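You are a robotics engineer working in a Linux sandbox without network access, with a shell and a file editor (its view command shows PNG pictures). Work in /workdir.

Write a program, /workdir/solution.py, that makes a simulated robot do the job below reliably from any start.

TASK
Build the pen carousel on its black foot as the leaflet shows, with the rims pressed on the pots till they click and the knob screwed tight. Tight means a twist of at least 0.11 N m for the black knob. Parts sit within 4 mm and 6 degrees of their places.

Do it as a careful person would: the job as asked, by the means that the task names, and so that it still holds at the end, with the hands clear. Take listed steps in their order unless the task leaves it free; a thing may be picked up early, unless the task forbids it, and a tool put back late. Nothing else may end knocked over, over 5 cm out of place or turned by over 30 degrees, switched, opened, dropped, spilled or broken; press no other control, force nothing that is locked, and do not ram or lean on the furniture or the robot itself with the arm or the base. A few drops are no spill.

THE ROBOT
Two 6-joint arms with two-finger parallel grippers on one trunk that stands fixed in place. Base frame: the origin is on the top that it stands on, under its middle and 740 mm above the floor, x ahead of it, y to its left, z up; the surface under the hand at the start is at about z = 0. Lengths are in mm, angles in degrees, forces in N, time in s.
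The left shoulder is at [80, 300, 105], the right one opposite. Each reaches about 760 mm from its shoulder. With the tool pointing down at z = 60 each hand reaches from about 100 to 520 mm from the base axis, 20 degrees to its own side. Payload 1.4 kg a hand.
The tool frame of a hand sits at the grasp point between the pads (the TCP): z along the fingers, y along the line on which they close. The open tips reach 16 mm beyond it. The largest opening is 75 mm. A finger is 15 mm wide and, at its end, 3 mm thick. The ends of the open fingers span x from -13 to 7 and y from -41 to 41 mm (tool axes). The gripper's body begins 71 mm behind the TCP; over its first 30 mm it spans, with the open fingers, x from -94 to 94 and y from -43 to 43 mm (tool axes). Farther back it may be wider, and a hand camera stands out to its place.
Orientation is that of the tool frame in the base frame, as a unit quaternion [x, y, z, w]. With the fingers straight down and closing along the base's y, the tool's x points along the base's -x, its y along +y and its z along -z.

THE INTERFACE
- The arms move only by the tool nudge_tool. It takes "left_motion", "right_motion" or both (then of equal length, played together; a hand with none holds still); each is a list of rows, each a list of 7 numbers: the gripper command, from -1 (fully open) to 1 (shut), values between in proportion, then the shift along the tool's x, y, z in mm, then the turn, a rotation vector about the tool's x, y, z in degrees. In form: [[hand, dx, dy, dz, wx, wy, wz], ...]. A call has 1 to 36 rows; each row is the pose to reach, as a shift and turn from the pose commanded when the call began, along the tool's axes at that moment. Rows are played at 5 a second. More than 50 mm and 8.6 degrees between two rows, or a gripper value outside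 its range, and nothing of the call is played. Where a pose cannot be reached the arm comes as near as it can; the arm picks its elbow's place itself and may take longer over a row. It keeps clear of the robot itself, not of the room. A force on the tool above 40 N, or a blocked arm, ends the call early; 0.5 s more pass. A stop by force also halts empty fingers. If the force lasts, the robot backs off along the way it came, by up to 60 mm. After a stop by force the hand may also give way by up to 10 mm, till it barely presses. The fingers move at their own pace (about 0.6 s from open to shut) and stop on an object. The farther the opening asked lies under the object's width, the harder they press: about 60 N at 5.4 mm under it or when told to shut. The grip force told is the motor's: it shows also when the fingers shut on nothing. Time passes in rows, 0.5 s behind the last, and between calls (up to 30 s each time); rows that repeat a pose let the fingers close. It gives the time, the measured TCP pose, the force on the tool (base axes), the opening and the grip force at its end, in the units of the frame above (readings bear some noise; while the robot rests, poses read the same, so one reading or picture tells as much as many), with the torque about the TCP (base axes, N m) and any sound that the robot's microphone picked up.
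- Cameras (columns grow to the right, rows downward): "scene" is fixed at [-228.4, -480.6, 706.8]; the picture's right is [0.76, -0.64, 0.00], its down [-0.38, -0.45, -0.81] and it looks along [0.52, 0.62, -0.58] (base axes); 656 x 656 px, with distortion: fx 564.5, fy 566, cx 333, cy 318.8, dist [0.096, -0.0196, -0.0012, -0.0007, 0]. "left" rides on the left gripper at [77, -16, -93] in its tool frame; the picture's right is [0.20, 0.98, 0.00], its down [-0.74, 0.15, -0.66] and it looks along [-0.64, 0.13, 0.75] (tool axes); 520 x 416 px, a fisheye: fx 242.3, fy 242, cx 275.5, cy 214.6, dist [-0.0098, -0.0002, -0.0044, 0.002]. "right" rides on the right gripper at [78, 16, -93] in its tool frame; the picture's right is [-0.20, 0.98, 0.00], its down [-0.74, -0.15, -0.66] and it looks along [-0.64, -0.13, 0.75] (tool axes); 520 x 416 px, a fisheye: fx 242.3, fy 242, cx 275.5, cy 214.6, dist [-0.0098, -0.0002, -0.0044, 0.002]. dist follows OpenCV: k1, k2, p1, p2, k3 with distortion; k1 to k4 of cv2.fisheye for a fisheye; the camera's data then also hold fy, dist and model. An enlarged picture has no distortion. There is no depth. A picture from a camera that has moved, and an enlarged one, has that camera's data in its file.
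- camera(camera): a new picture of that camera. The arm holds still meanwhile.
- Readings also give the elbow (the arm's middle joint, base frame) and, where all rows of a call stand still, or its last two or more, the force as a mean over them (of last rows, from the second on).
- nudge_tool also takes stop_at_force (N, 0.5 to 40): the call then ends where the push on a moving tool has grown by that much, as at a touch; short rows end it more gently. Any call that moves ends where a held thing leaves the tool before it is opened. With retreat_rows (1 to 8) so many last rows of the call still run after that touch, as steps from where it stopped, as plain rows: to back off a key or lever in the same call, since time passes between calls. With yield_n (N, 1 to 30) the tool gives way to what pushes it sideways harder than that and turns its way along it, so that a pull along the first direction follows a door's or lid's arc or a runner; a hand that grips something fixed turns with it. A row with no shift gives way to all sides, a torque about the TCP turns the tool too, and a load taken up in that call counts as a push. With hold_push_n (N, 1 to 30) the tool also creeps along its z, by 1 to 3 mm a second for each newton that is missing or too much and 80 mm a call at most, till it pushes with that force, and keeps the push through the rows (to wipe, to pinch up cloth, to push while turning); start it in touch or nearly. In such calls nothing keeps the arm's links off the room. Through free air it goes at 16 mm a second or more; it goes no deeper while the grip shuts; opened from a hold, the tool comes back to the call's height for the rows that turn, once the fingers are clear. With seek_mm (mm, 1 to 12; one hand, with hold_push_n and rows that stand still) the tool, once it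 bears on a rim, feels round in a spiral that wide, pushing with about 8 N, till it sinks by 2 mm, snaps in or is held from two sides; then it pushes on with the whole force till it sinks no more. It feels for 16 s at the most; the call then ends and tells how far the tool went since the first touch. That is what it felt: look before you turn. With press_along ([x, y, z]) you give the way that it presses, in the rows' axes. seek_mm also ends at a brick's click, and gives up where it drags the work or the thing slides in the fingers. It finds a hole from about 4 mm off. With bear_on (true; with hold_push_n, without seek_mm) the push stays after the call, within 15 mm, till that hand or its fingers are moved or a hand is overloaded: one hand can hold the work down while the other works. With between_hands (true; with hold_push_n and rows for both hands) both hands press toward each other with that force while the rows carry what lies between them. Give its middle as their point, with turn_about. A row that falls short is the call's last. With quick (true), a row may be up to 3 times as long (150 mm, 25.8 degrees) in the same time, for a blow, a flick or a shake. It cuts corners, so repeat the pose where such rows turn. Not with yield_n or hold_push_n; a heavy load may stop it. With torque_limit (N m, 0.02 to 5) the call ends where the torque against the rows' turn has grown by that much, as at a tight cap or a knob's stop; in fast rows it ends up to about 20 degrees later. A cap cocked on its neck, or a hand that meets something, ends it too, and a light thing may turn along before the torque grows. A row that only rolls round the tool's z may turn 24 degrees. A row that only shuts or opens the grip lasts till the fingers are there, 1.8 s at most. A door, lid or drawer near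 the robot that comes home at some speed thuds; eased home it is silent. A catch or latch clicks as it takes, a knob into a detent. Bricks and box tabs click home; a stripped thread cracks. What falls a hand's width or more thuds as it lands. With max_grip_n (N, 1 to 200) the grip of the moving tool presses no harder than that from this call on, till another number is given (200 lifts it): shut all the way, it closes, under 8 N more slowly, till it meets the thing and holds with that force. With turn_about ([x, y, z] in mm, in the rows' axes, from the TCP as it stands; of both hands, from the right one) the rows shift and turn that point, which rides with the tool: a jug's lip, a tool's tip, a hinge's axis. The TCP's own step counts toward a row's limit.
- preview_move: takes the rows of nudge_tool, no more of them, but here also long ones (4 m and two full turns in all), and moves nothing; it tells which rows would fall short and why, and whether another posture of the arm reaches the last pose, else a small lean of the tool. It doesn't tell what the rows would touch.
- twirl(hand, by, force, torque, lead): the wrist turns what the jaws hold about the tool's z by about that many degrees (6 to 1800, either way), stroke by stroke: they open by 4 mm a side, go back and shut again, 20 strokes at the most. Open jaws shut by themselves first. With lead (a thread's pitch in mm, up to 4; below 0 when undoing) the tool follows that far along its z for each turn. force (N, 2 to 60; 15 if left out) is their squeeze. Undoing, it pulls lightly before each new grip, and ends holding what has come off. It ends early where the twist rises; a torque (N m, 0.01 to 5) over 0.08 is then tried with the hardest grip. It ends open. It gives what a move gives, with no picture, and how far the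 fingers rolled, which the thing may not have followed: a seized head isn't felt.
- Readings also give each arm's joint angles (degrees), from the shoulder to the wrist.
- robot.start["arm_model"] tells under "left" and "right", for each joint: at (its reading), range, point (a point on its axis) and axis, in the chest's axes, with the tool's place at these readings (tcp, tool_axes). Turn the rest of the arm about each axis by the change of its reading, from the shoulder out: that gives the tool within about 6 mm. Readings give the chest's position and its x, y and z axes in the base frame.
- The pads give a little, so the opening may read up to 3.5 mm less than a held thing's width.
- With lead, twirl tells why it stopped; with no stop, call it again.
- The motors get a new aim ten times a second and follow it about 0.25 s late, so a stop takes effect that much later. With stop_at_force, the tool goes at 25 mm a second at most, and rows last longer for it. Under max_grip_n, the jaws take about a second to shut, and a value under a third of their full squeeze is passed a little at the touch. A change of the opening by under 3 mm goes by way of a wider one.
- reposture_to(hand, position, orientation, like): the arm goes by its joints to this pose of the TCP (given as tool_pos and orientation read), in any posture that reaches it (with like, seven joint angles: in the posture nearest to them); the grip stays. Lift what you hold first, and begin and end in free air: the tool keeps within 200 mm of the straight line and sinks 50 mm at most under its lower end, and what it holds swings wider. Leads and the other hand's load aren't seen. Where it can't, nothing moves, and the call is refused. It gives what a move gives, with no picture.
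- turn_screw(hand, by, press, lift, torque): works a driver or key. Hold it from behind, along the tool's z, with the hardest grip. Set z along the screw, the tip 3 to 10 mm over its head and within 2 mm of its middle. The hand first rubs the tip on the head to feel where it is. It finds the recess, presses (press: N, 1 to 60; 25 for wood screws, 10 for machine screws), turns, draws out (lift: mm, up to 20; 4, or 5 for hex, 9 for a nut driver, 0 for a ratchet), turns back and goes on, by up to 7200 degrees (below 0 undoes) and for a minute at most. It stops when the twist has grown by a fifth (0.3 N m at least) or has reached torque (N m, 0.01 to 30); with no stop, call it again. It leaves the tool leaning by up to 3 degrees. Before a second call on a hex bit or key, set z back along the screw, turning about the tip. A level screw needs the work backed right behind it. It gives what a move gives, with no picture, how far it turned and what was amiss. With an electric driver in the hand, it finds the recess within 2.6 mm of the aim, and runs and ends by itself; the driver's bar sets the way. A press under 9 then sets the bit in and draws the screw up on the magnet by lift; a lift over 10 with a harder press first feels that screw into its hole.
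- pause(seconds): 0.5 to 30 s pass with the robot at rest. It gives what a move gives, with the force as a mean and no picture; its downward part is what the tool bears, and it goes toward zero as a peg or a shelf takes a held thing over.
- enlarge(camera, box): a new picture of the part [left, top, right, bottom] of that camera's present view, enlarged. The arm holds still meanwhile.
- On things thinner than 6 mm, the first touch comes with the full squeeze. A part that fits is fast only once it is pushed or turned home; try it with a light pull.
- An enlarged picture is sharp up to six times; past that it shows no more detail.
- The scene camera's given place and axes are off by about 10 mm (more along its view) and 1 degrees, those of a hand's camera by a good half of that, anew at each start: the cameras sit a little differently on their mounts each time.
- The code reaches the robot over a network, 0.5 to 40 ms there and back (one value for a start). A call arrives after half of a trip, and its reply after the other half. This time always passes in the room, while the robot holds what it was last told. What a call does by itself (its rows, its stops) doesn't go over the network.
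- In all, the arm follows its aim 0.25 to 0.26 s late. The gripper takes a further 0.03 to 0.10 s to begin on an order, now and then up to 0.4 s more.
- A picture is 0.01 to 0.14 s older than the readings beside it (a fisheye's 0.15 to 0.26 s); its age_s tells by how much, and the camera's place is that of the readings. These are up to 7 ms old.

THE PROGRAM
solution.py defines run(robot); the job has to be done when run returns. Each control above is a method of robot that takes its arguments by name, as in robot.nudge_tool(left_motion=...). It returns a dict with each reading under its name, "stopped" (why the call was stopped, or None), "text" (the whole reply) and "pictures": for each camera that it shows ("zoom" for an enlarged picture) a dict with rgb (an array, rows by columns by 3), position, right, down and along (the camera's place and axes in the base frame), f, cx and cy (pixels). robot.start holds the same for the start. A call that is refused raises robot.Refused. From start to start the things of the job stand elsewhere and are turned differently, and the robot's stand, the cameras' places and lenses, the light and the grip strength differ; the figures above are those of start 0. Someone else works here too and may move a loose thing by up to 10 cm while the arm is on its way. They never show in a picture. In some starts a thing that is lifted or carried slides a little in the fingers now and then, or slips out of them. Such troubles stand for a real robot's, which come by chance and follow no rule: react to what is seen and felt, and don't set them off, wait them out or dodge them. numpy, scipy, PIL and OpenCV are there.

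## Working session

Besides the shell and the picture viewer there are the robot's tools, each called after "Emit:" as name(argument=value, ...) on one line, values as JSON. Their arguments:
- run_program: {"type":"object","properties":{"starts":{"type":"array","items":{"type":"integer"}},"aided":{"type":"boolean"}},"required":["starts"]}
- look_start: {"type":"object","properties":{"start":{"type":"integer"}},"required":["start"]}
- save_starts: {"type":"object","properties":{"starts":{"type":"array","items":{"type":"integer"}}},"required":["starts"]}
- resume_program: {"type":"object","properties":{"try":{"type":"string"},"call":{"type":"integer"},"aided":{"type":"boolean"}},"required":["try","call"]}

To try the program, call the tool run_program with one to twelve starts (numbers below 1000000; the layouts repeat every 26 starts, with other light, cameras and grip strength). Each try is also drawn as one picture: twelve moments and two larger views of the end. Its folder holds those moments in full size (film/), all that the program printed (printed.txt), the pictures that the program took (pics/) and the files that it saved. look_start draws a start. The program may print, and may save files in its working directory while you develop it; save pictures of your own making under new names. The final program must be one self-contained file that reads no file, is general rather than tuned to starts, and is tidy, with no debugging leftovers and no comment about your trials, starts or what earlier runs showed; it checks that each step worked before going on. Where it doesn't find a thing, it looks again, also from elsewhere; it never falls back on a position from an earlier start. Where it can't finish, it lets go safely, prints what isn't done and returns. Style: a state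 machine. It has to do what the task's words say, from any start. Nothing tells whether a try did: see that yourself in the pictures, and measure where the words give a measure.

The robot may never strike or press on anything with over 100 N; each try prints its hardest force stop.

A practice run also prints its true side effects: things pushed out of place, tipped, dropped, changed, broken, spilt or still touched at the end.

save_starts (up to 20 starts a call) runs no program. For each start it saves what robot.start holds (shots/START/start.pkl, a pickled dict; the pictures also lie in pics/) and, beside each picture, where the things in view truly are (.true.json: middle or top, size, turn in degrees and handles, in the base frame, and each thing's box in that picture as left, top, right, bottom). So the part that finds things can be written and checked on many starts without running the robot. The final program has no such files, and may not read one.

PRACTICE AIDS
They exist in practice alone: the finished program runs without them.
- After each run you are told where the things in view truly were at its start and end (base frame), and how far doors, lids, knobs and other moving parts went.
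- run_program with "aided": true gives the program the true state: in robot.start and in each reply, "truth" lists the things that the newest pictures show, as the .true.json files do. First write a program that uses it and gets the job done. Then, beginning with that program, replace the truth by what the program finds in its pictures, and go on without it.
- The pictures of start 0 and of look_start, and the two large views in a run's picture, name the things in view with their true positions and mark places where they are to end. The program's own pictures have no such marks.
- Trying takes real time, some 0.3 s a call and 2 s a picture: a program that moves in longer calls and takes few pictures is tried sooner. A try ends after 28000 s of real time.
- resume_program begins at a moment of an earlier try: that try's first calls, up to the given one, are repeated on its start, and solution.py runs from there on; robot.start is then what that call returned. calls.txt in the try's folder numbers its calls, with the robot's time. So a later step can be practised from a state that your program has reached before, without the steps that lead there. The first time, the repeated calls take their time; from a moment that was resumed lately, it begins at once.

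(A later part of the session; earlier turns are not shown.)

```bash
cd /workdir && grep '^X' runs/042_start62/trace.txt | cut -c1-200; echo; grep '^X' runs/041_start62/trace.txt | cut -c1-200; for s in 20 21 22 23 24 25 41 62; do echo == $s; grep -E 'step|turned|TIGHTEN' runs/038_start$s/trace.txt | tail -42 | awk '{ if ($3=="step") printf "%s:%s ", $4,$5; else print $0}' | cut -c1-600; echo; done
```

```text
X start T [-0.05 -0.01 -0.04] F [ 0.2 -0.6 -0.7] knob 175.0 [509.0, 297.0, 172.0] foot -135.0 
X pushed T [ 0.   -0.07  0.01] F [-0.3  0.3  2.5] knob 175.0 [509.0, 297.0, 172.0] foot -135.0 
X (2, 0.03, [0.7, 0.5, 1.2]) T [0.02 0.08 0.11] F [0.7 0.2 5.2] knob 174.0 [509.0, 297.0, 172.0] foot -135.0 
X (4, 0.05, [0.4, 0.7, 1.0]) T [-0.03  0.    0.07] F [-0.1  0.1  5.3] knob 172.0 [509.0, 297.0, 172.0] foot -135.0 
X (6, -0.02, [0.4, 1.0, 0.9]) T [0.03 0.04 0.08] F [0.  0.1 5.2] knob 169.0 [509.0, 297.0, 172.0] foot -135.0 
X (8, 0.1, [0.4, -0.2, 1.0]) T [ 0.05 -0.03  0.19] F [0.7 0.4 5.7] knob 168.0 [509.0, 297.0, 172.0] foot -135.0 
X (10, 0.06, [0.2, -0.0, 0.9]) T [0.08 0.01 0.14] F [-1.3  0.8  3.6] knob 166.0 [509.0, 297.0, 172.0] foot -135.0 
X (12, 0.06, [0.3, 0.7, 1.0]) T [0.16 0.01 0.14] F [-1.1  0.6  3.9] knob 164.0 [509.0, 297.0, 172.0] foot -135.0 
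X (14, 0.06, [0.2, 0.2, 0.9]) T [0.35 0.06 0.2 ] F [-1.1 -1.8  3.1] knob 162.0 [509.0, 297.0, 172.0] foot -135.0 
X (16, 0.06, [0.3, 0.2, 1.0]) T [ 0.15 -0.01  0.2 ] F [ 0.2 -1.   5.1] knob 160.0 [509.0, 297.0, 172.0] foot -135.0 
X (18, 0.03, [0.2, 0.3, 1.1]) T [ 0.19 -0.01  0.19] F [-0.9  0.   5.2] knob 158.0 [509.0, 297.0, 172.0] foot -135.0 
X (20, 0.05, [0.2, 0.3, 1.0]) T [0.35 0.15 0.21] F [ 0.2 -1.7  4.8] knob 156.0 [509.0, 297.0, 172.0] foot -135.0 
X (22, 0.25, [0.1, 0.1, 1.1]) T [ 0.33 -0.03  0.48] F [-0.5 -1.5  5.5] knob 156.0 [509.0, 297.0, 172.0] foot -135.0 
X (24, 0.36, [-0.4, 0.6, 0.9]) T [0.14 0.08 0.51] F [-1.7 -0.7  4.4] knob 156.0 [509.0, 297.0, 172.0] foot -135.0 
X (26, 0.38, [-0.5, 0.4, 1.0]) T [0.11 0.06 0.52] F [ 0.1 -0.6  4.8] knob 156.0 [509.0, 297.0, 172.0] foot -135.0 
X (28, 0.41, [-0.8, 1.4, 1.0]) T [0.1  0.12 0.53] F [-1.  -0.5  3.6] knob 156.0 [509.0, 297.0, 172.0] foot -136.0 
X (30, 0.45, [-1.0, 1.7, 1.1]) T [0.06 0.11 0.61] F [-0.2  0.   3.6] knob 156.0 [509.0, 297.0, 172.0] foot -136.0 
X (32, 0.42, [-1.3, -0.1, 1.7]) T [0.04 0.14 0.59] F [-0.1 -1.7  4.5] knob 155.0 [509.0, 297.0, 172.0] foot -136.0 
X (34, 0.35, [-1.3, 1.9, 1.4]) T [0.04 0.14 0.49] F [ 0.8 -0.3  4.6] knob 155.0 [509.0, 297.0, 172.0] foot -136.0 
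X (36, 0.33, [-1.8, 1.3, 1.3]) T [0.12 0.08 0.48] F [-0.5  0.8  3.5] knob 155.0 [509.0, 297.0, 172.0] foot -136.0 
X (38, 0.26, [-1.5, 1.3, 1.4]) T [0.13 0.08 0.39] F [-0.4 -1.1  5.2] knob 155.0 [509.0, 297.0, 172.0] foot -136.0 
X (40, 0.34, [-1.2, 0.7, 1.4]) T [-0.01  0.06  0.44] F [-1.5 -1.1  4.3] knob 155.0 [509.0, 297.0, 172.0] foot -136.0 
X (42, 0.33, [-1.5, 1.3, 1.5]) T [0.04 0.1  0.49] F [-0.9 -0.3  4.9] knob 155.0 [509.0, 297.0, 172.0] foot -136.0 
X (44, 0.35, [-1.6, 1.3, 1.5]) T [0.04 0.2  0.52] F [0.7 0.4 4.8] knob 155.0 [509.0, 297.0, 172.0] foot -136.0 
X (46, 0.39, [-1.1, 1.6, 1.5]) T [0.13 0.14 0.53] F [ 1.2 -0.6  5.2] knob 154.0 [508.0, 297.0, 172.0] foot -138.0 
X (48, 0.3, [-0.6, 2.1, 1.6]) T [0.01 0.08 0.43] F [-0.3 -0.4  3.2] knob 153.0 [508.0, 297.0, 172.0] foot -139.0 

X start T [-0.05 -0.01 -0.04] F [ 0.2 -0.6 -0.7] knob 175.0 [509.0, 297.0, 172.0] foot -135.0 
X (2, 0.06, [0.0, -0.6, -0.0]) T [0.05 0.03 0.09] F [-0.1  0.5 -0.5] knob 173.0 [509.0, 297.0, 172.0] foot -135.0 
X (4, 0.04, [0.0, 0.1, 0.0]) T [0.05 0.09 0.1 ] F [ 0.3  0.1 -0.1] knob 172.0 [509.0, 297.0, 172.0] foot -135.0 
X (6, 0.04, [0.1, -0.5, -0.1]) T [0.25 0.1  0.13] F [ 0.5 -0.6 -0.6] knob 169.0 [509.0, 297.0, 172.0] foot -135.0 
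X (8, 0.04, [0.2, -0.2, -0.1]) T [0.21 0.11 0.17] F [ 1.6 -0.4  1.3] knob 168.0 [509.0, 297.0, 172.0] foot -135.0 
X (10, 0.05, [0.3, -0.8, 0.1]) T [0.17 0.11 0.18] F [ 2.4 -1.6  0.5] knob 165.0 [509.0, 297.0, 172.0] foot -135.0 
X (12, 0.02, [0.2, -0.3, 0.0]) T [0.19 0.1  0.17] F [ 1.1 -1.7  1.3] knob 163.0 [509.0, 297.0, 172.0] foot -135.0 
X (14, 0.05, [0.1, -0.4, -0.1]) T [0.25 0.08 0.19] F [-0.2 -0.8  0.2] knob 162.0 [509.0, 297.0, 172.0] foot -135.0 
X (16, 0.09, [-0.0, -0.7, -0.1]) T [ 0.15 -0.01  0.15] F [-0.8  0.2 -0.2] knob 160.0 [509.0, 297.0, 172.0] foot -135.0 
X (18, 0.13, [0.0, -0.7, 0.0]) T [0.34 0.08 0.22] F [ 1.5 -0.9  0.8] knob 158.0 [509.0, 297.0, 172.0] foot -135.0 
X (20, 0.13, [0.1, -0.3, -0.0]) T [0.18 0.07 0.21] F [ 0.5 -0.8 -0.5] knob 156.0 [509.0, 297.0, 172.0] foot -135.0 
X (22, 0.22, [0.6, -0.4, 0.1]) T [0.37 0.01 0.33] F [-0.2 -1.3  0.2] knob 155.0 [508.0, 297.0, 172.0] foot -136.0 
X (24, 0.31, [1.4, -0.9, 0.1]) T [0.25 0.01 0.39] F [-0.3 -1.  -0.2] knob 154.0 [508.0, 298.0, 172.0] foot -138.0 
X (26, 0.34, [2.3, -0.7, 0.1]) T [ 0.24 -0.01  0.38] F [-1.  -1.  -0.3] knob 152.0 [507.0, 298.0, 172.0] foot -139.0 
X (28, 0.29, [2.9, -1.2, -0.1]) T [ 0.21 -0.08  0.37] F [-1.8 -1.6 -0.7] knob 150.0 [506.0, 299.0, 172.0] foot -141.0 
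X (30, 0.32, [3.7, -1.4, -0.1]) T [ 0.21 -0.07  0.39] F [-2.5  0.2  0.6] knob 149.0 [505.0, 299.0, 172.0] foot -143.0 
X (32, 0.45, [3.8, -1.0, -0.1]) T [ 0.16 -0.05  0.43] F [-1.5  0.4 -0.4] knob 148.0 [505.0, 300.0, 172.0] foot -144.0 
X (34, 0.43, [3.8, -3.0, 0.0]) T [ 0.11 -0.16  0.47] F [-4.7 -1.   0.1] knob 146.0 [505.0, 301.0, 172.0] foot -146.0 
X (36, 0.44, [4.4, -3.4, 0.1]) T [0.11 0.   0.38] F [ 0.4 -0.5  0.4] knob 144.0 [505.0, 302.0, 172.0] foot -147.0 
X (38, 0.4, [4.3, -3.8, 0.2]) T [ 0.12 -0.19  0.32] F [-2.3 -0.6  0.1] knob 142.0 [505.0, 304.0, 172.0] foot -149.0 
X (40, 0.5, [4.3, -4.4, -0.0]) T [ 0.07 -0.15  0.4 ] F [-2.4 -0.8 -0.1] knob 141.0 [505.0, 304.0, 172.0] foot -150.0 
X (42, 0.48, [3.9, -5.8, 0.0]) T [ 0.03 -0.13  0.37] F [-2.8  0.1 -0.4] knob 139.0 [505.0, 306.0, 172.0] foot -152.0 
X (44, 0.59, [3.8, -6.7, -0.2]) T [ 0.08 -0.13  0.43] F [-2.8  0.5  0.2] knob 138.0 [505.0, 306.0, 172.0] foot -154.0 
X (46, 0.61, [3.8, -7.1, -0.1]) T [ 0.09 -0.06  0.5 ] F [-1.2 -0.6  0.4] knob 136.0 [505.0, 307.0, 172.0] foot -155.0 
X (48, 0.61, [3.5, -7.0, 0.2]) T [-0.07 -0.06  0.42] F [-1.6 -0.2  2.9] knob 136.0 [505.0, 307.0, 172.0] foot -155.0 
== 20
  #455 t=606 turned 49.783306500030534 True [-0.21 -0.05  4.72] [-0.01  0.09  0.06]
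  #462 t=624 turned 149.65326827240264 True [-0.06 -0.86  4.55] [0.02 0.   0.  ]
  #468 t=640 turned 249.42882003794315 True [-0.34 -0.35  4.2 ] [-0.05  0.07  0.01]
  #474 t=655 turned 349.3802110733941 True [-0.41 -0.19  3.99] [-0.01  0.03  0.02]
  #480 t=670 turned 449.2510229697755 True [ 0.18 -0.64  3.81] [-0.01  0.03  0.02]
  #486 t=686 turned 549.3753390971381 True [-0.24 -0.45  3.56] [-0.03  0.03  0.05]
  #492 t=701 turned 649.3933432384016 True [-0.49 -0.5   3.46] [ 0.07 -0.03  0.02]
  #498 t=716 turned 749.2429455335075 True [-0.71 -0.03  2.7 ] [-0.01  0.05  0.01]
  #505 t=733 turned 848.9234504251771 True [-0.27 -1.09  2.3 ] [-0.03  0.01 -0.02]
  #511 t=749 turned 948.9516465709294 True [-0.33  0.    2.26] [0.01 0.03 0.03]
  #517 t=765 turned 1048.8378357015874 True [-0.49 -0.95  1.92] [-0.04  0.    0.  ]
  #523 t=780 turned 1149.0288023975152 True [-0.31 -0.99  1.71] [-0.04 -0.02  0.01]
  #529 t=797 turned 1249.346636433438 True [-0.13 -1.24  1.61] [-0.02  0.    0.02]
  #535 t=812 turned 1349.211066934693 True [-0.33 -0.52  1.1 ] [ 0.04  0.02 -0.01]
  #541 t=828 turned 1449.2294492687065 True [ 0.   -0.34  1.07] [-0.06  0.05  0.01]
  #547 t=843 turned 1549.2620747292842 True [-0.15 -1.04  0.66] [-0.06  0.1  -0.01]
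  #553 t=860 turned 1649.5343409302852 True [-0.23  0.03  0.3 ] [ 0.02 -0.02  0.02]
  #559 t=876 turned 1749.6040765768103 True [-0.31 -0.8   0.09] [-0.01  0.    0.03]
  #565 t=891 turned 1849.6409031165554 True [-0.41  0.07 -0.34] [-0.01  0.04  0.01]
  #571 t=907 turned 1949.4277288364608 True [-0.39  0.12 -0.5 ] [-0.01  0.05  0.01]
  #578 t=922 turned 2049.3468392966124 True [-0.53 -0.72 -0.58] [-0.04  0.07  0.01]
  #584 t=938 turned 2149.537903679503 True [-1.11  0.31 -1.3 ] [0.01 0.02 0.07]
  #591 t=949 turned 2249.6446687062225 False [ 0.29 -0.42 -0.59] [ 0.05  0.01 -0.01]
#596 t=954 STATE TIGHTEN
2:0.09 4:0.13 6:0.11 8:0.05 10:0.07 12:0.09 14:0.1 16:0.12 18:0.09 20:0.1 22:0.18 24:0.31 26:0.41 

== 21
  #493 t=653 turned 50.06057346540172 True [ 0.24 -1.21  5.42] [-0.04  0.07  0.02]
  #500 t=670 turned 149.7759989832283 True [ 0.43 -1.84  5.2 ] [-0.04  0.1   0.01]
  #506 t=686 turned 249.59394513597113 True [ 0.46 -1.71  4.88] [-0.04  0.   -0.05]
  #512 t=702 turned 349.4480709937796 True [ 0.54 -1.27  4.61] [-0.05  0.06  0.03]
  #518 t=718 turned 449.4983552695079 True [ 0.37 -0.76  4.55] [0.   0.05 0.02]
  #524 t=734 turned 549.3687943520252 True [ 0.7  -1.27  4.19] [-0.01  0.03  0.04]
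  #530 t=750 turned 649.3234065088329 True [ 0.38 -2.21  3.94] [0.01 0.02 0.  ]
  #536 t=767 turned 749.2858722674307 True [ 0.63 -0.89  3.44] [-0.01  0.06  0.03]
  #542 t=782 turned 849.1418040592044 True [ 0.5  -1.63  3.35] [-0.02  0.04  0.04]
  #548 t=798 turned 949.13781697934 True [ 0.31 -1.1   3.18] [0.   0.04 0.03]
  #554 t=814 turned 1049.0539502326355 True [ 0.37 -1.32  2.86] [0.01 0.02 0.02]
  #560 t=829 turned 1148.8653310419104 True [ 0.42 -0.95  2.36] [-0.04  0.06  0.04]
  #566 t=845 turned 1248.9269272423332 True [ 0.39 -0.91  2.31] [-0.01  0.09  0.01]
  #572 t=860 turned 1348.9055693168084 True [ 0.49 -0.71  1.99] [-0.03  0.06  0.07]
  #578 t=875 turned 1448.8679135580264 True [ 0.3  -0.53  1.63] [-0.01  0.07  0.04]
  #584 t=890 turned 1548.8919878252711 True [ 0.4  -1.08  1.28] [-0.06  0.08  0.06]
  #590 t=907 turned 1648.8606715940866 True [ 0.07 -0.51  0.96] [-0.02  0.04  0.06]
  #596 t=923 turned 1749.004702106531 True [ 0.36 -0.91  0.65] [0.01 0.02 0.  ]
  #602 t=939 turned 1848.7344450914281 True [-0.01 -0.72  0.52] [-0.02  0.    0.04]
  #608 t=954 turned 1948.6156934432713 True [ 0.19 -0.94  0.12] [ 0.02 -0.01  0.02]
  #614 t=971 turned 2048.554513833991 True [ 0.5  -0.65 -0.08] [-0.06  0.07  0.01]
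  #620 t=986 turned 2148.637430814713 True [ 0.32 -0.59 -0.23] [0.02 0.03 0.03]
  #627 t=997 turned 2248.856077562994 False [ 0.14 -0.82 -0.65] [ 0.07  0.05 -0.02]
#634 t=1006 STATE TIGHTEN
2:0.11 4:0.13 6:0.17 8:0.16 10:0.13 12:0.16 14:0.12 16:0.13 18:0.22 20:0.31 22:0.32 

== 22
  #453 t=763 turned 49.82851513376292 True [-0.04 -1.38  5.63] [-0.03  0.17  0.01]
  #460 t=780 turned 149.57537464746034 True [ 0.29 -0.98  4.65] [-0.06  0.04  0.01]
  #466 t=796 turned 249.55286615974356 True [ 0.37 -1.08  4.7 ] [-0.04  0.08 -0.01]
  #472 t=811 turned 349.4524192458166 True [ 0.36 -1.06  4.29] [ 0.02  0.   -0.03]
  #478 t=827 turned 449.4417571714748 True [ 0.11 -1.34  3.94] [ 0.06 -0.01  0.  ]
  #484 t=843 turned 549.5080352235549 True [ 0.08 -1.12  3.74] [ 0.02  0.05 -0.01]
  #490 t=857 turned 649.6430075448382 True [ 0.65 -0.55  3.22] [-0.02  0.    0.04]
  #496 t=873 turned 749.6813235650586 True [ 0.4  -0.99  3.39] [-0.02  0.03  0.01]
  #502 t=888 turned 849.8183954125116 True [ 0.25 -0.83  2.85] [0.01 0.07 0.03]
  #508 t=903 turned 949.4546270939552 True [ 0.74 -0.64  2.38] [0.04 0.03 0.06]
  #514 t=919 turned 1049.3220523251414 True [ 0.38 -0.81  2.64] [-0.02  0.05  0.02]
  #520 t=934 turned 1149.2983801343573 True [ 0.33 -0.53  2.22] [ 0.    0.02 -0.04]
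  #526 t=950 turned 1249.042360937506 True [ 0.15 -0.95  1.8 ] [-0.02  0.01  0.02]
  #532 t=964 turned 1349.0251489604816 True [ 0.22 -1.38  1.29] [-0.02 -0.05  0.02]
  #538 t=979 turned 1448.9015845874846 True [ 0.26 -0.67  0.98] [0.01 0.04 0.02]
  #544 t=995 turned 1548.7315769238915 True [ 0.42 -0.92  1.08] [ 0.06 -0.07 -0.03]
  #550 t=1010 turned 1648.7616371000158 True [ 0.28 -0.19  0.64] [-0.01  0.05  0.04]
  #556 t=1024 turned 1748.6853110605146 True [ 0.16 -0.59  0.29] [-0.03  0.03  0.04]
  #562 t=1040 turned 1849.0226618368838 True [ 0.02 -0.9   0.03] [-0.01  0.05  0.05]
  #568 t=1055 turned 1949.0636433620268 True [-0.22 -0.8  -0.21] [-0.02  0.   -0.02]
  #574 t=1070 turned 2049.2360790392 True [ 0.21 -0.54 -0.46] [-0.03 -0.02 -0.03]
  #580 t=1085 turned 2149.239525866855 True [ 0.33 -0.35 -0.84] [-0.01  0.06  0.02]
  #587 t=1097 turned 2249.2201385320272 False [ 0.89  0.22 -1.04] [ 0.01  0.   -0.06]
#592 t=1102 STATE TIGHTEN
2:0.03 4:0.07 6:0.05 8:0.11 10:0.08 12:0.16 14:0.17 16:0.23 18:0.16 20:0.2 22:0.23 24:0.37 26:0.41 

== 23
  #410 t=588 turned 50.200382888325635 True [ 0.12 -0.29  5.47] [-0.05  0.05  0.03]
  #418 t=606 turned 150.25046570941834 True [-0.09 -0.3   5.28] [0.   0.02 0.01]
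  #426 t=625 turned 250.48941052921282 True [-0.14 -0.22  4.7 ] [0.   0.07 0.04]
  #432 t=640 turned 350.28082212158756 True [0.04 0.42 4.23] [-0.01  0.1   0.07]
  #438 t=656 turned 449.8520886793358 True [ 0.06 -0.62  3.94] [-0.03  0.02 -0.02]
  #444 t=671 turned 549.7960141688803 True [ 0.16 -1.18  3.61] [-0.04  0.    0.01]
  #450 t=687 turned 649.7139560489754 True [0.1  0.15 3.69] [0.03 0.01 0.02]
  #456 t=702 turned 750.177948444672 True [-0.13 -0.41  3.38] [-0.03  0.05  0.01]
  #462 t=717 turned 850.4733186329997 True [-0.27 -0.38  3.09] [ 0.04 -0.02 -0.01]
  #470 t=735 turned 950.2351905486262 True [-0.19 -0.99  2.87] [-0.08  0.05  0.  ]
  #476 t=749 turned 1050.0824707222598 True [-0.15 -0.52  2.49] [-0.03  0.06  0.03]
  #482 t=764 turned 1150.2688917879825 True [-0.29 -0.05  2.18] [ 0.01 -0.01  0.02]
  #488 t=780 turned 1250.274339500836 True [0.06 0.09 2.18] [-0.04  0.03  0.02]
  #494 t=795 turned 1350.0199329701009 True [-0.23 -0.75  1.69] [0.03 0.   0.03]
  #500 t=811 turned 1450.046670245359 True [0.04 0.39 1.2 ] [ 0.06 -0.01  0.02]
  #506 t=828 turned 1550.2293936043593 True [-0.22 -0.82  0.94] [-0.02  0.04  0.01]
  #512 t=843 turned 1650.156567347676 True [-0.25 -0.13  0.83] [-0.02  0.08 -0.03]
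  #519 t=860 turned 1750.267664279501 True [-0.74  0.23  0.67] [-0.02  0.05 -0.03]
  #525 t=876 turned 1850.3058119547088 True [-0.39 -0.34  0.01] [-0.09  0.07  0.07]
  #531 t=891 turned 1950.2967240420635 True [ 0.06 -0.46  0.06] [-0.1   0.03 -0.02]
  #538 t=908 turned 2050.1817356907836 True [-0.45 -0.53 -0.21] [-0.07  0.06  0.03]
  #545 t=924 turned 2149.9297160927176 True [ 0.32  0.06 -0.94] [-0.02  0.05  0.  ]
  #554 t=938 turned 2250.0477532958084 False [ 0.08 -0.15 -0.79] [ 0.01  0.   -0.08]
#559 t=944 STATE TIGHTEN
2:0.05 4:0.05 6:0.04 8:0.05 10:0.1 12:0.14 14:0.13 16:0.14 18:0.08 20:0.14 22:0.14 24:0.31 26:0.32 

== 24
  #444 t=641 turned 50.1134048318053 True [ 0.55 -0.68  6.23] [-0.02  0.09  0.03]
  #450 t=658 turned 149.88124143401652 True [1.03 0.23 5.87] [-0.01  0.07  0.01]
  #456 t=673 turned 250.09746369060954 True [ 0.74 -0.03  5.5 ] [0.03 0.02 0.04]
  #462 t=689 turned 350.0512977612831 True [ 0.62 -0.32  5.26] [-0.02  0.02 -0.03]
  #468 t=703 turned 449.91157085632943 True [ 0.52 -0.52  5.02] [ 0.01  0.01 -0.01]
  #474 t=720 turned 549.9875045279496 True [1.1  0.08 4.55] [ 0.03 -0.01 -0.02]
  #480 t=736 turned 649.7940461749433 True [1.23 0.   4.29] [ 0.02 -0.06  0.01]
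  #486 t=752 turned 749.962186699605 True [1.01 0.08 3.74] [-0.01  0.01  0.04]
  #492 t=766 turned 849.8268518224412 True [1.2  0.06 3.88] [0.   0.03 0.03]
  #498 t=782 turned 949.8698065981629 True [ 0.5  -0.48  3.28] [-0.02  0.07 -0.01]
  #504 t=797 turned 1050.0248083674792 True [0.97 0.32 3.22] [-0.01  0.03  0.02]
  #510 t=814 turned 1150.2259284904665 True [0.97 0.25 2.83] [0.01 0.08 0.06]
  #516 t=829 turned 1249.900949340569 True [ 1.38 -0.23  2.34] [ 0.05 -0.04  0.  ]
  #522 t=845 turned 1349.935534429157 True [ 0.85 -0.18  2.24] [0.03 0.04 0.02]
  #528 t=860 turned 1449.9126105915695 True [ 0.82 -0.37  1.92] [0.02 0.06 0.04]
  #534 t=875 turned 1550.0374663033006 True [ 0.98 -0.36  1.54] [-0.03 -0.01  0.05]
  #540 t=890 turned 1650.0983444133785 True [ 0.86 -0.09  1.5 ] [0.   0.07 0.03]
  #546 t=905 turned 1750.1274308667848 True [1.23 0.68 0.92] [0.02 0.01 0.02]
  #552 t=922 turned 1849.9177398391957 True [1.2  0.18 0.64] [0.02 0.02 0.03]
  #558 t=937 turned 1950.1723105195783 True [0.99 0.1  0.68] [0.01 0.06 0.03]
  #564 t=954 turned 2050.1147327092463 True [ 1.1   0.42 -0.01] [ 0.   -0.01  0.02]
  #570 t=969 turned 2150.1413077224715 True [ 0.62  0.43 -0.36] [-0.01  0.01 -0.01]
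  #577 t=981 turned 2250.1502751142752 False [ 1.2  -0.85  0.19] [ 0.05 -0.05  0.  ]
#582 t=986 STATE TIGHTEN
2:0.17 4:0.19 6:0.15 8:0.21 10:0.15 12:0.3 14:0.26 16:0.18 18:0.34 20:0.54 

== 25
  #550 t=750 turned 49.94180690428945 True [ 0.13 -0.92  5.61] [0.   0.11 0.03]
  #556 t=766 turned 149.87552284264538 True [ 0.47 -1.23  5.06] [-0.02  0.01  0.03]
  #562 t=782 turned 249.65793274724112 True [ 0.39 -1.97  4.65] [-0.02 -0.06  0.03]
  #568 t=798 turned 349.6887266844367 True [ 0.33 -1.46  4.47] [-0.01  0.01  0.01]
  #574 t=813 turned 449.6683505351804 True [ 0.01 -1.61  4.17] [-0.06  0.12  0.04]
  #580 t=829 turned 549.6062866158909 True [ 0.43 -1.44  3.94] [-0.06  0.07 -0.02]
  #586 t=844 turned 649.4063556973588 True [ 0.18 -1.11  3.65] [-0.09  0.06  0.01]
  #592 t=859 turned 749.5253764024537 True [ 0.2  -1.46  3.41] [-0.04  0.03  0.02]
  #598 t=873 turned 849.6129948162908 True [ 0.09 -1.09  3.11] [-0.05  0.06  0.02]
  #604 t=887 turned 949.5924303295351 True [ 0.02 -1.75  2.8 ] [-0.06  0.02  0.01]
  #610 t=904 turned 1049.174838225141 True [ 0.04 -1.27  2.35] [-0.06  0.    0.  ]
  #616 t=920 turned 1149.0933247484327 True [ 0.09 -1.02  2.23] [0.03 0.07 0.01]
  #622 t=935 turned 1249.0109529766253 True [ 0.07 -1.17  1.97] [0.01 0.05 0.01]
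  #628 t=950 turned 1348.956278754128 True [ 0.02 -1.13  1.62] [-0.01  0.04 -0.04]
  #635 t=967 turned 1449.2143751689755 True [ 0.29 -0.64  1.43] [ 0.   -0.03  0.02]
  #641 t=982 turned 1549.2940493959618 True [-0.03 -1.07  1.16] [-0.04  0.01  0.03]
  #647 t=998 turned 1648.8967521411337 True [ 0.23 -1.12  0.81] [-0.02  0.03 -0.01]
  #653 t=1013 turned 1748.9266599917316 True [ 0.17 -1.54  0.29] [-0.04  0.05  0.02]
  #659 t=1028 turned 1848.8756271983266 True [ 0.39 -1.27  0.03] [-0.06  0.05 -0.03]
  #665 t=1044 turned 1948.8361884986275 True [ 0.11 -1.19 -0.  ] [-0.04  0.06  0.04]
  #671 t=1059 turned 2048.6725076968996 True [ 0.23 -1.49 -0.51] [-0.02  0.02  0.01]
  #677 t=1075 turned 2148.4076665503494 True [ 0.36 -0.8  -0.71] [-0.06 -0.01 -0.02]
  #684 t=1085 turned 2248.2238232405216 False [-0.1  -0.9  -0.92] [ 0.04  0.06 -0.03]
#689 t=1091 STATE TIGHTEN
2:0.13 4:0.14 6:0.14 8:0.13 10:0.15 12:0.18 14:0.17 16:0.15 18:0.28 20:0.17 22:0.19 24:0.22 26:0.2 28:0.42 30:0.41 

== 41
  #526 t=762 turned 39.87287797975361 False [ 1.22 -0.15  5.78] [ 0.01 -0.05  0.05]
  #532 t=775 turned 119.34136968052698 True [-0.25 -0.05  5.46] [-0.03  0.13  0.03]
  #538 t=789 turned 198.8923376930105 True [-0.09 -0.29  5.27] [-0.02  0.13  0.03]
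  #544 t=803 turned 278.7529609590223 True [0.28 0.02 5.21] [0.02 0.08 0.02]
  #550 t=817 turned 358.42650227612006 True [-0.09 -0.59  4.89] [-0.05  0.11  0.02]
  #556 t=830 turned 437.9493592155164 True [-0.2  -0.25  4.46] [0.   0.12 0.  ]
  #563 t=845 turned 517.7474462437087 True [-0.03 -0.29  4.41] [-0.01  0.11  0.04]
  #569 t=858 turned 597.5104513151534 True [-0.04 -0.36  4.01] [-0.05  0.07  0.02]
  #575 t=872 turned 677.4597748072049 True [ 0.   -0.25  3.73] [-0.01  0.09  0.  ]
  #581 t=885 turned 757.2609617779603 True [ 0.16 -0.29  3.53] [-0.03  0.03  0.01]
  #587 t=899 turned 837.4569970949699 True [-0.05  0.39  3.28] [0.05 0.09 0.01]
  #593 t=912 turned 917.4265329862834 True [-0.3  -0.92  3.03] [-0.02  0.09 -0.06]
  #599 t=926 turned 997.1549105065301 True [ 0.11 -0.1   2.99] [-0.01  0.11  0.05]
  #605 t=940 turned 1077.0737888633062 True [-0.17 -0.67  2.69] [-0.04  0.05  0.01]
  #611 t=953 turned 1157.1085538630975 True [ 0.19 -0.27  2.51] [0.01 0.07 0.02]
  #617 t=966 turned 1236.9086637317835 True [-0.   -0.43  2.25] [-0.01  0.05  0.  ]
  #623 t=979 turned 1317.032064798396 True [-0.07 -0.04  2.  ] [0.03 0.07 0.03]
  #629 t=993 turned 1397.061390388942 True [ 0.2  -0.22  1.91] [-0.02  0.03 -0.01]
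  #635 t=1006 turned 1477.2254438059904 True [-0.17 -0.31  1.45] [0.01 0.02 0.03]
  #641 t=1019 turned 1557.3021226683777 True [ 0.15 -0.03  1.62] [-0.02  0.11 -0.03]
  #647 t=1033 turned 1637.1691063537796 True [-0.11 -0.19  1.24] [-0.03  0.08 -0.01]
  #653 t=1046 turned 1716.8659675883723 True [ 0.   -0.21  0.88] [-0.04  0.11  0.01]
  #660 t=1061 turned 1796.8572329111662 True [-0.08 -0.01  0.68] [-0.01  0.07 -0.01]
  #666 t=1075 turned 1876.9182776197333 True [0.06 0.42 0.51] [-0.03  0.05  0.01]
  #673 t=1091 turned 1956.9817765744529 True [-0.03 -0.19  0.45] [-0.01  0.09  0.04]
  #679 t=1103 turned 2036.8381579022368 True [0.08 0.13 0.06] [-0.07  0.1   0.01]
  #685 t=1116 turned 2116.504592729286 True [-0.16  0.33 -0.31] [-0.03  0.1   0.03]
  #691 t=1131 turned 2196.592241327835 True [-0.36  0.51 -0.39] [0.02 0.04 0.1 ]
  #698 t=1141 turned 2276.53659788356 False [ 0.7  -0.12 -0.71] [ 0.03 -0.01  0.03]
#704 t=1148 STATE TIGHTEN
2:0.21 4:0.19 6:0.14 8:0.03 10:0.03 12:0.06 14:0.15 16:0.25 18:0.23 20:0.31 22:0.39 

== 62
  #507 t=755 turned 50.054952463669906 True [-0.11 -1.09  5.55] [ 0.04 -0.01  0.01]
  #513 t=771 turned 149.8050902032257 True [ 0.23 -0.89  4.88] [-0.06  0.06  0.09]
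  #519 t=788 turned 249.8132387618295 True [ 0.06 -2.31  4.64] [-0.05  0.07  0.03]
  #525 t=803 turned 349.5571418367591 True [-0.05 -1.54  4.31] [-0.06  0.    0.02]
  #531 t=820 turned 449.3624742195295 True [ 0.17 -0.98  4.15] [0.   0.09 0.  ]
  #537 t=835 turned 549.5754533828217 True [ 0.05 -1.61  3.58] [-0.02  0.    0.  ]
  #543 t=851 turned 649.1752829098273 True [ 0.02 -1.5   3.55] [0.01 0.01 0.  ]
  #549 t=868 turned 749.1229210297829 True [-0.09 -1.8   3.43] [-0.06  0.06 -0.01]
  #555 t=882 turned 849.0198812573242 True [-0.03 -1.11  2.95] [ 0.01 -0.02  0.05]
  #561 t=898 turned 949.2205990219162 True [-0.05 -1.01  2.66] [-0.05  0.05 -0.01]
  #567 t=914 turned 1048.996849577966 True [ 0.1  -1.17  2.66] [-0.05  0.02  0.04]
  #573 t=930 turned 1148.9547173884703 True [ 0.04 -1.05  2.19] [-0.01  0.01  0.02]
  #579 t=946 turned 1248.6282042716423 True [ 0.22 -2.28  2.  ] [-0.04  0.    0.03]
  #585 t=962 turned 1348.698772150764 True [-0.07 -1.23  1.74] [-0.01  0.03  0.04]
  #591 t=977 turned 1448.611129738047 True [-0.24 -2.2   1.39] [ 0.01 -0.01  0.03]
  #597 t=993 turned 1548.7590462568314 True [-0.2  -1.06  1.24] [-0.05  0.06  0.  ]
  #603 t=1009 turned 1648.7934007269519 True [-0.07 -0.89  1.09] [ 0.02 -0.02 -0.01]
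  #609 t=1025 turned 1748.5597354857125 True [-0.17 -1.35  0.64] [-0.03  0.01  0.01]
  #615 t=1040 turned 1848.4540520920314 True [-0.18 -1.84  0.3 ] [ 0.   -0.05  0.01]
  #621 t=1056 turned 1948.2640945061112 True [-0.01 -1.7  -0.33] [-0.06  0.04 -0.02]
  #627 t=1071 turned 2048.1257945696934 True [-0.22 -1.47 -0.35] [-0.01  0.09  0.03]
  #633 t=1086 turned 2148.546646630772 True [ 0.05 -1.23 -0.38] [ 0.   -0.01  0.05]
  #640 t=1097 turned 2248.456374840367 False [ 0.42 -0.79 -0.5 ] [-0.03  0.05  0.01]
#645 t=1102 STATE TIGHTEN
2:0.08 4:0.08 6:0.12 8:0.05 10:0.12 12:0.06 14:0.09 16:0.07 18:0.09 20:0.11 22:0.24 24:0.23 26:0.29 28:0.31 30:0.36 
```

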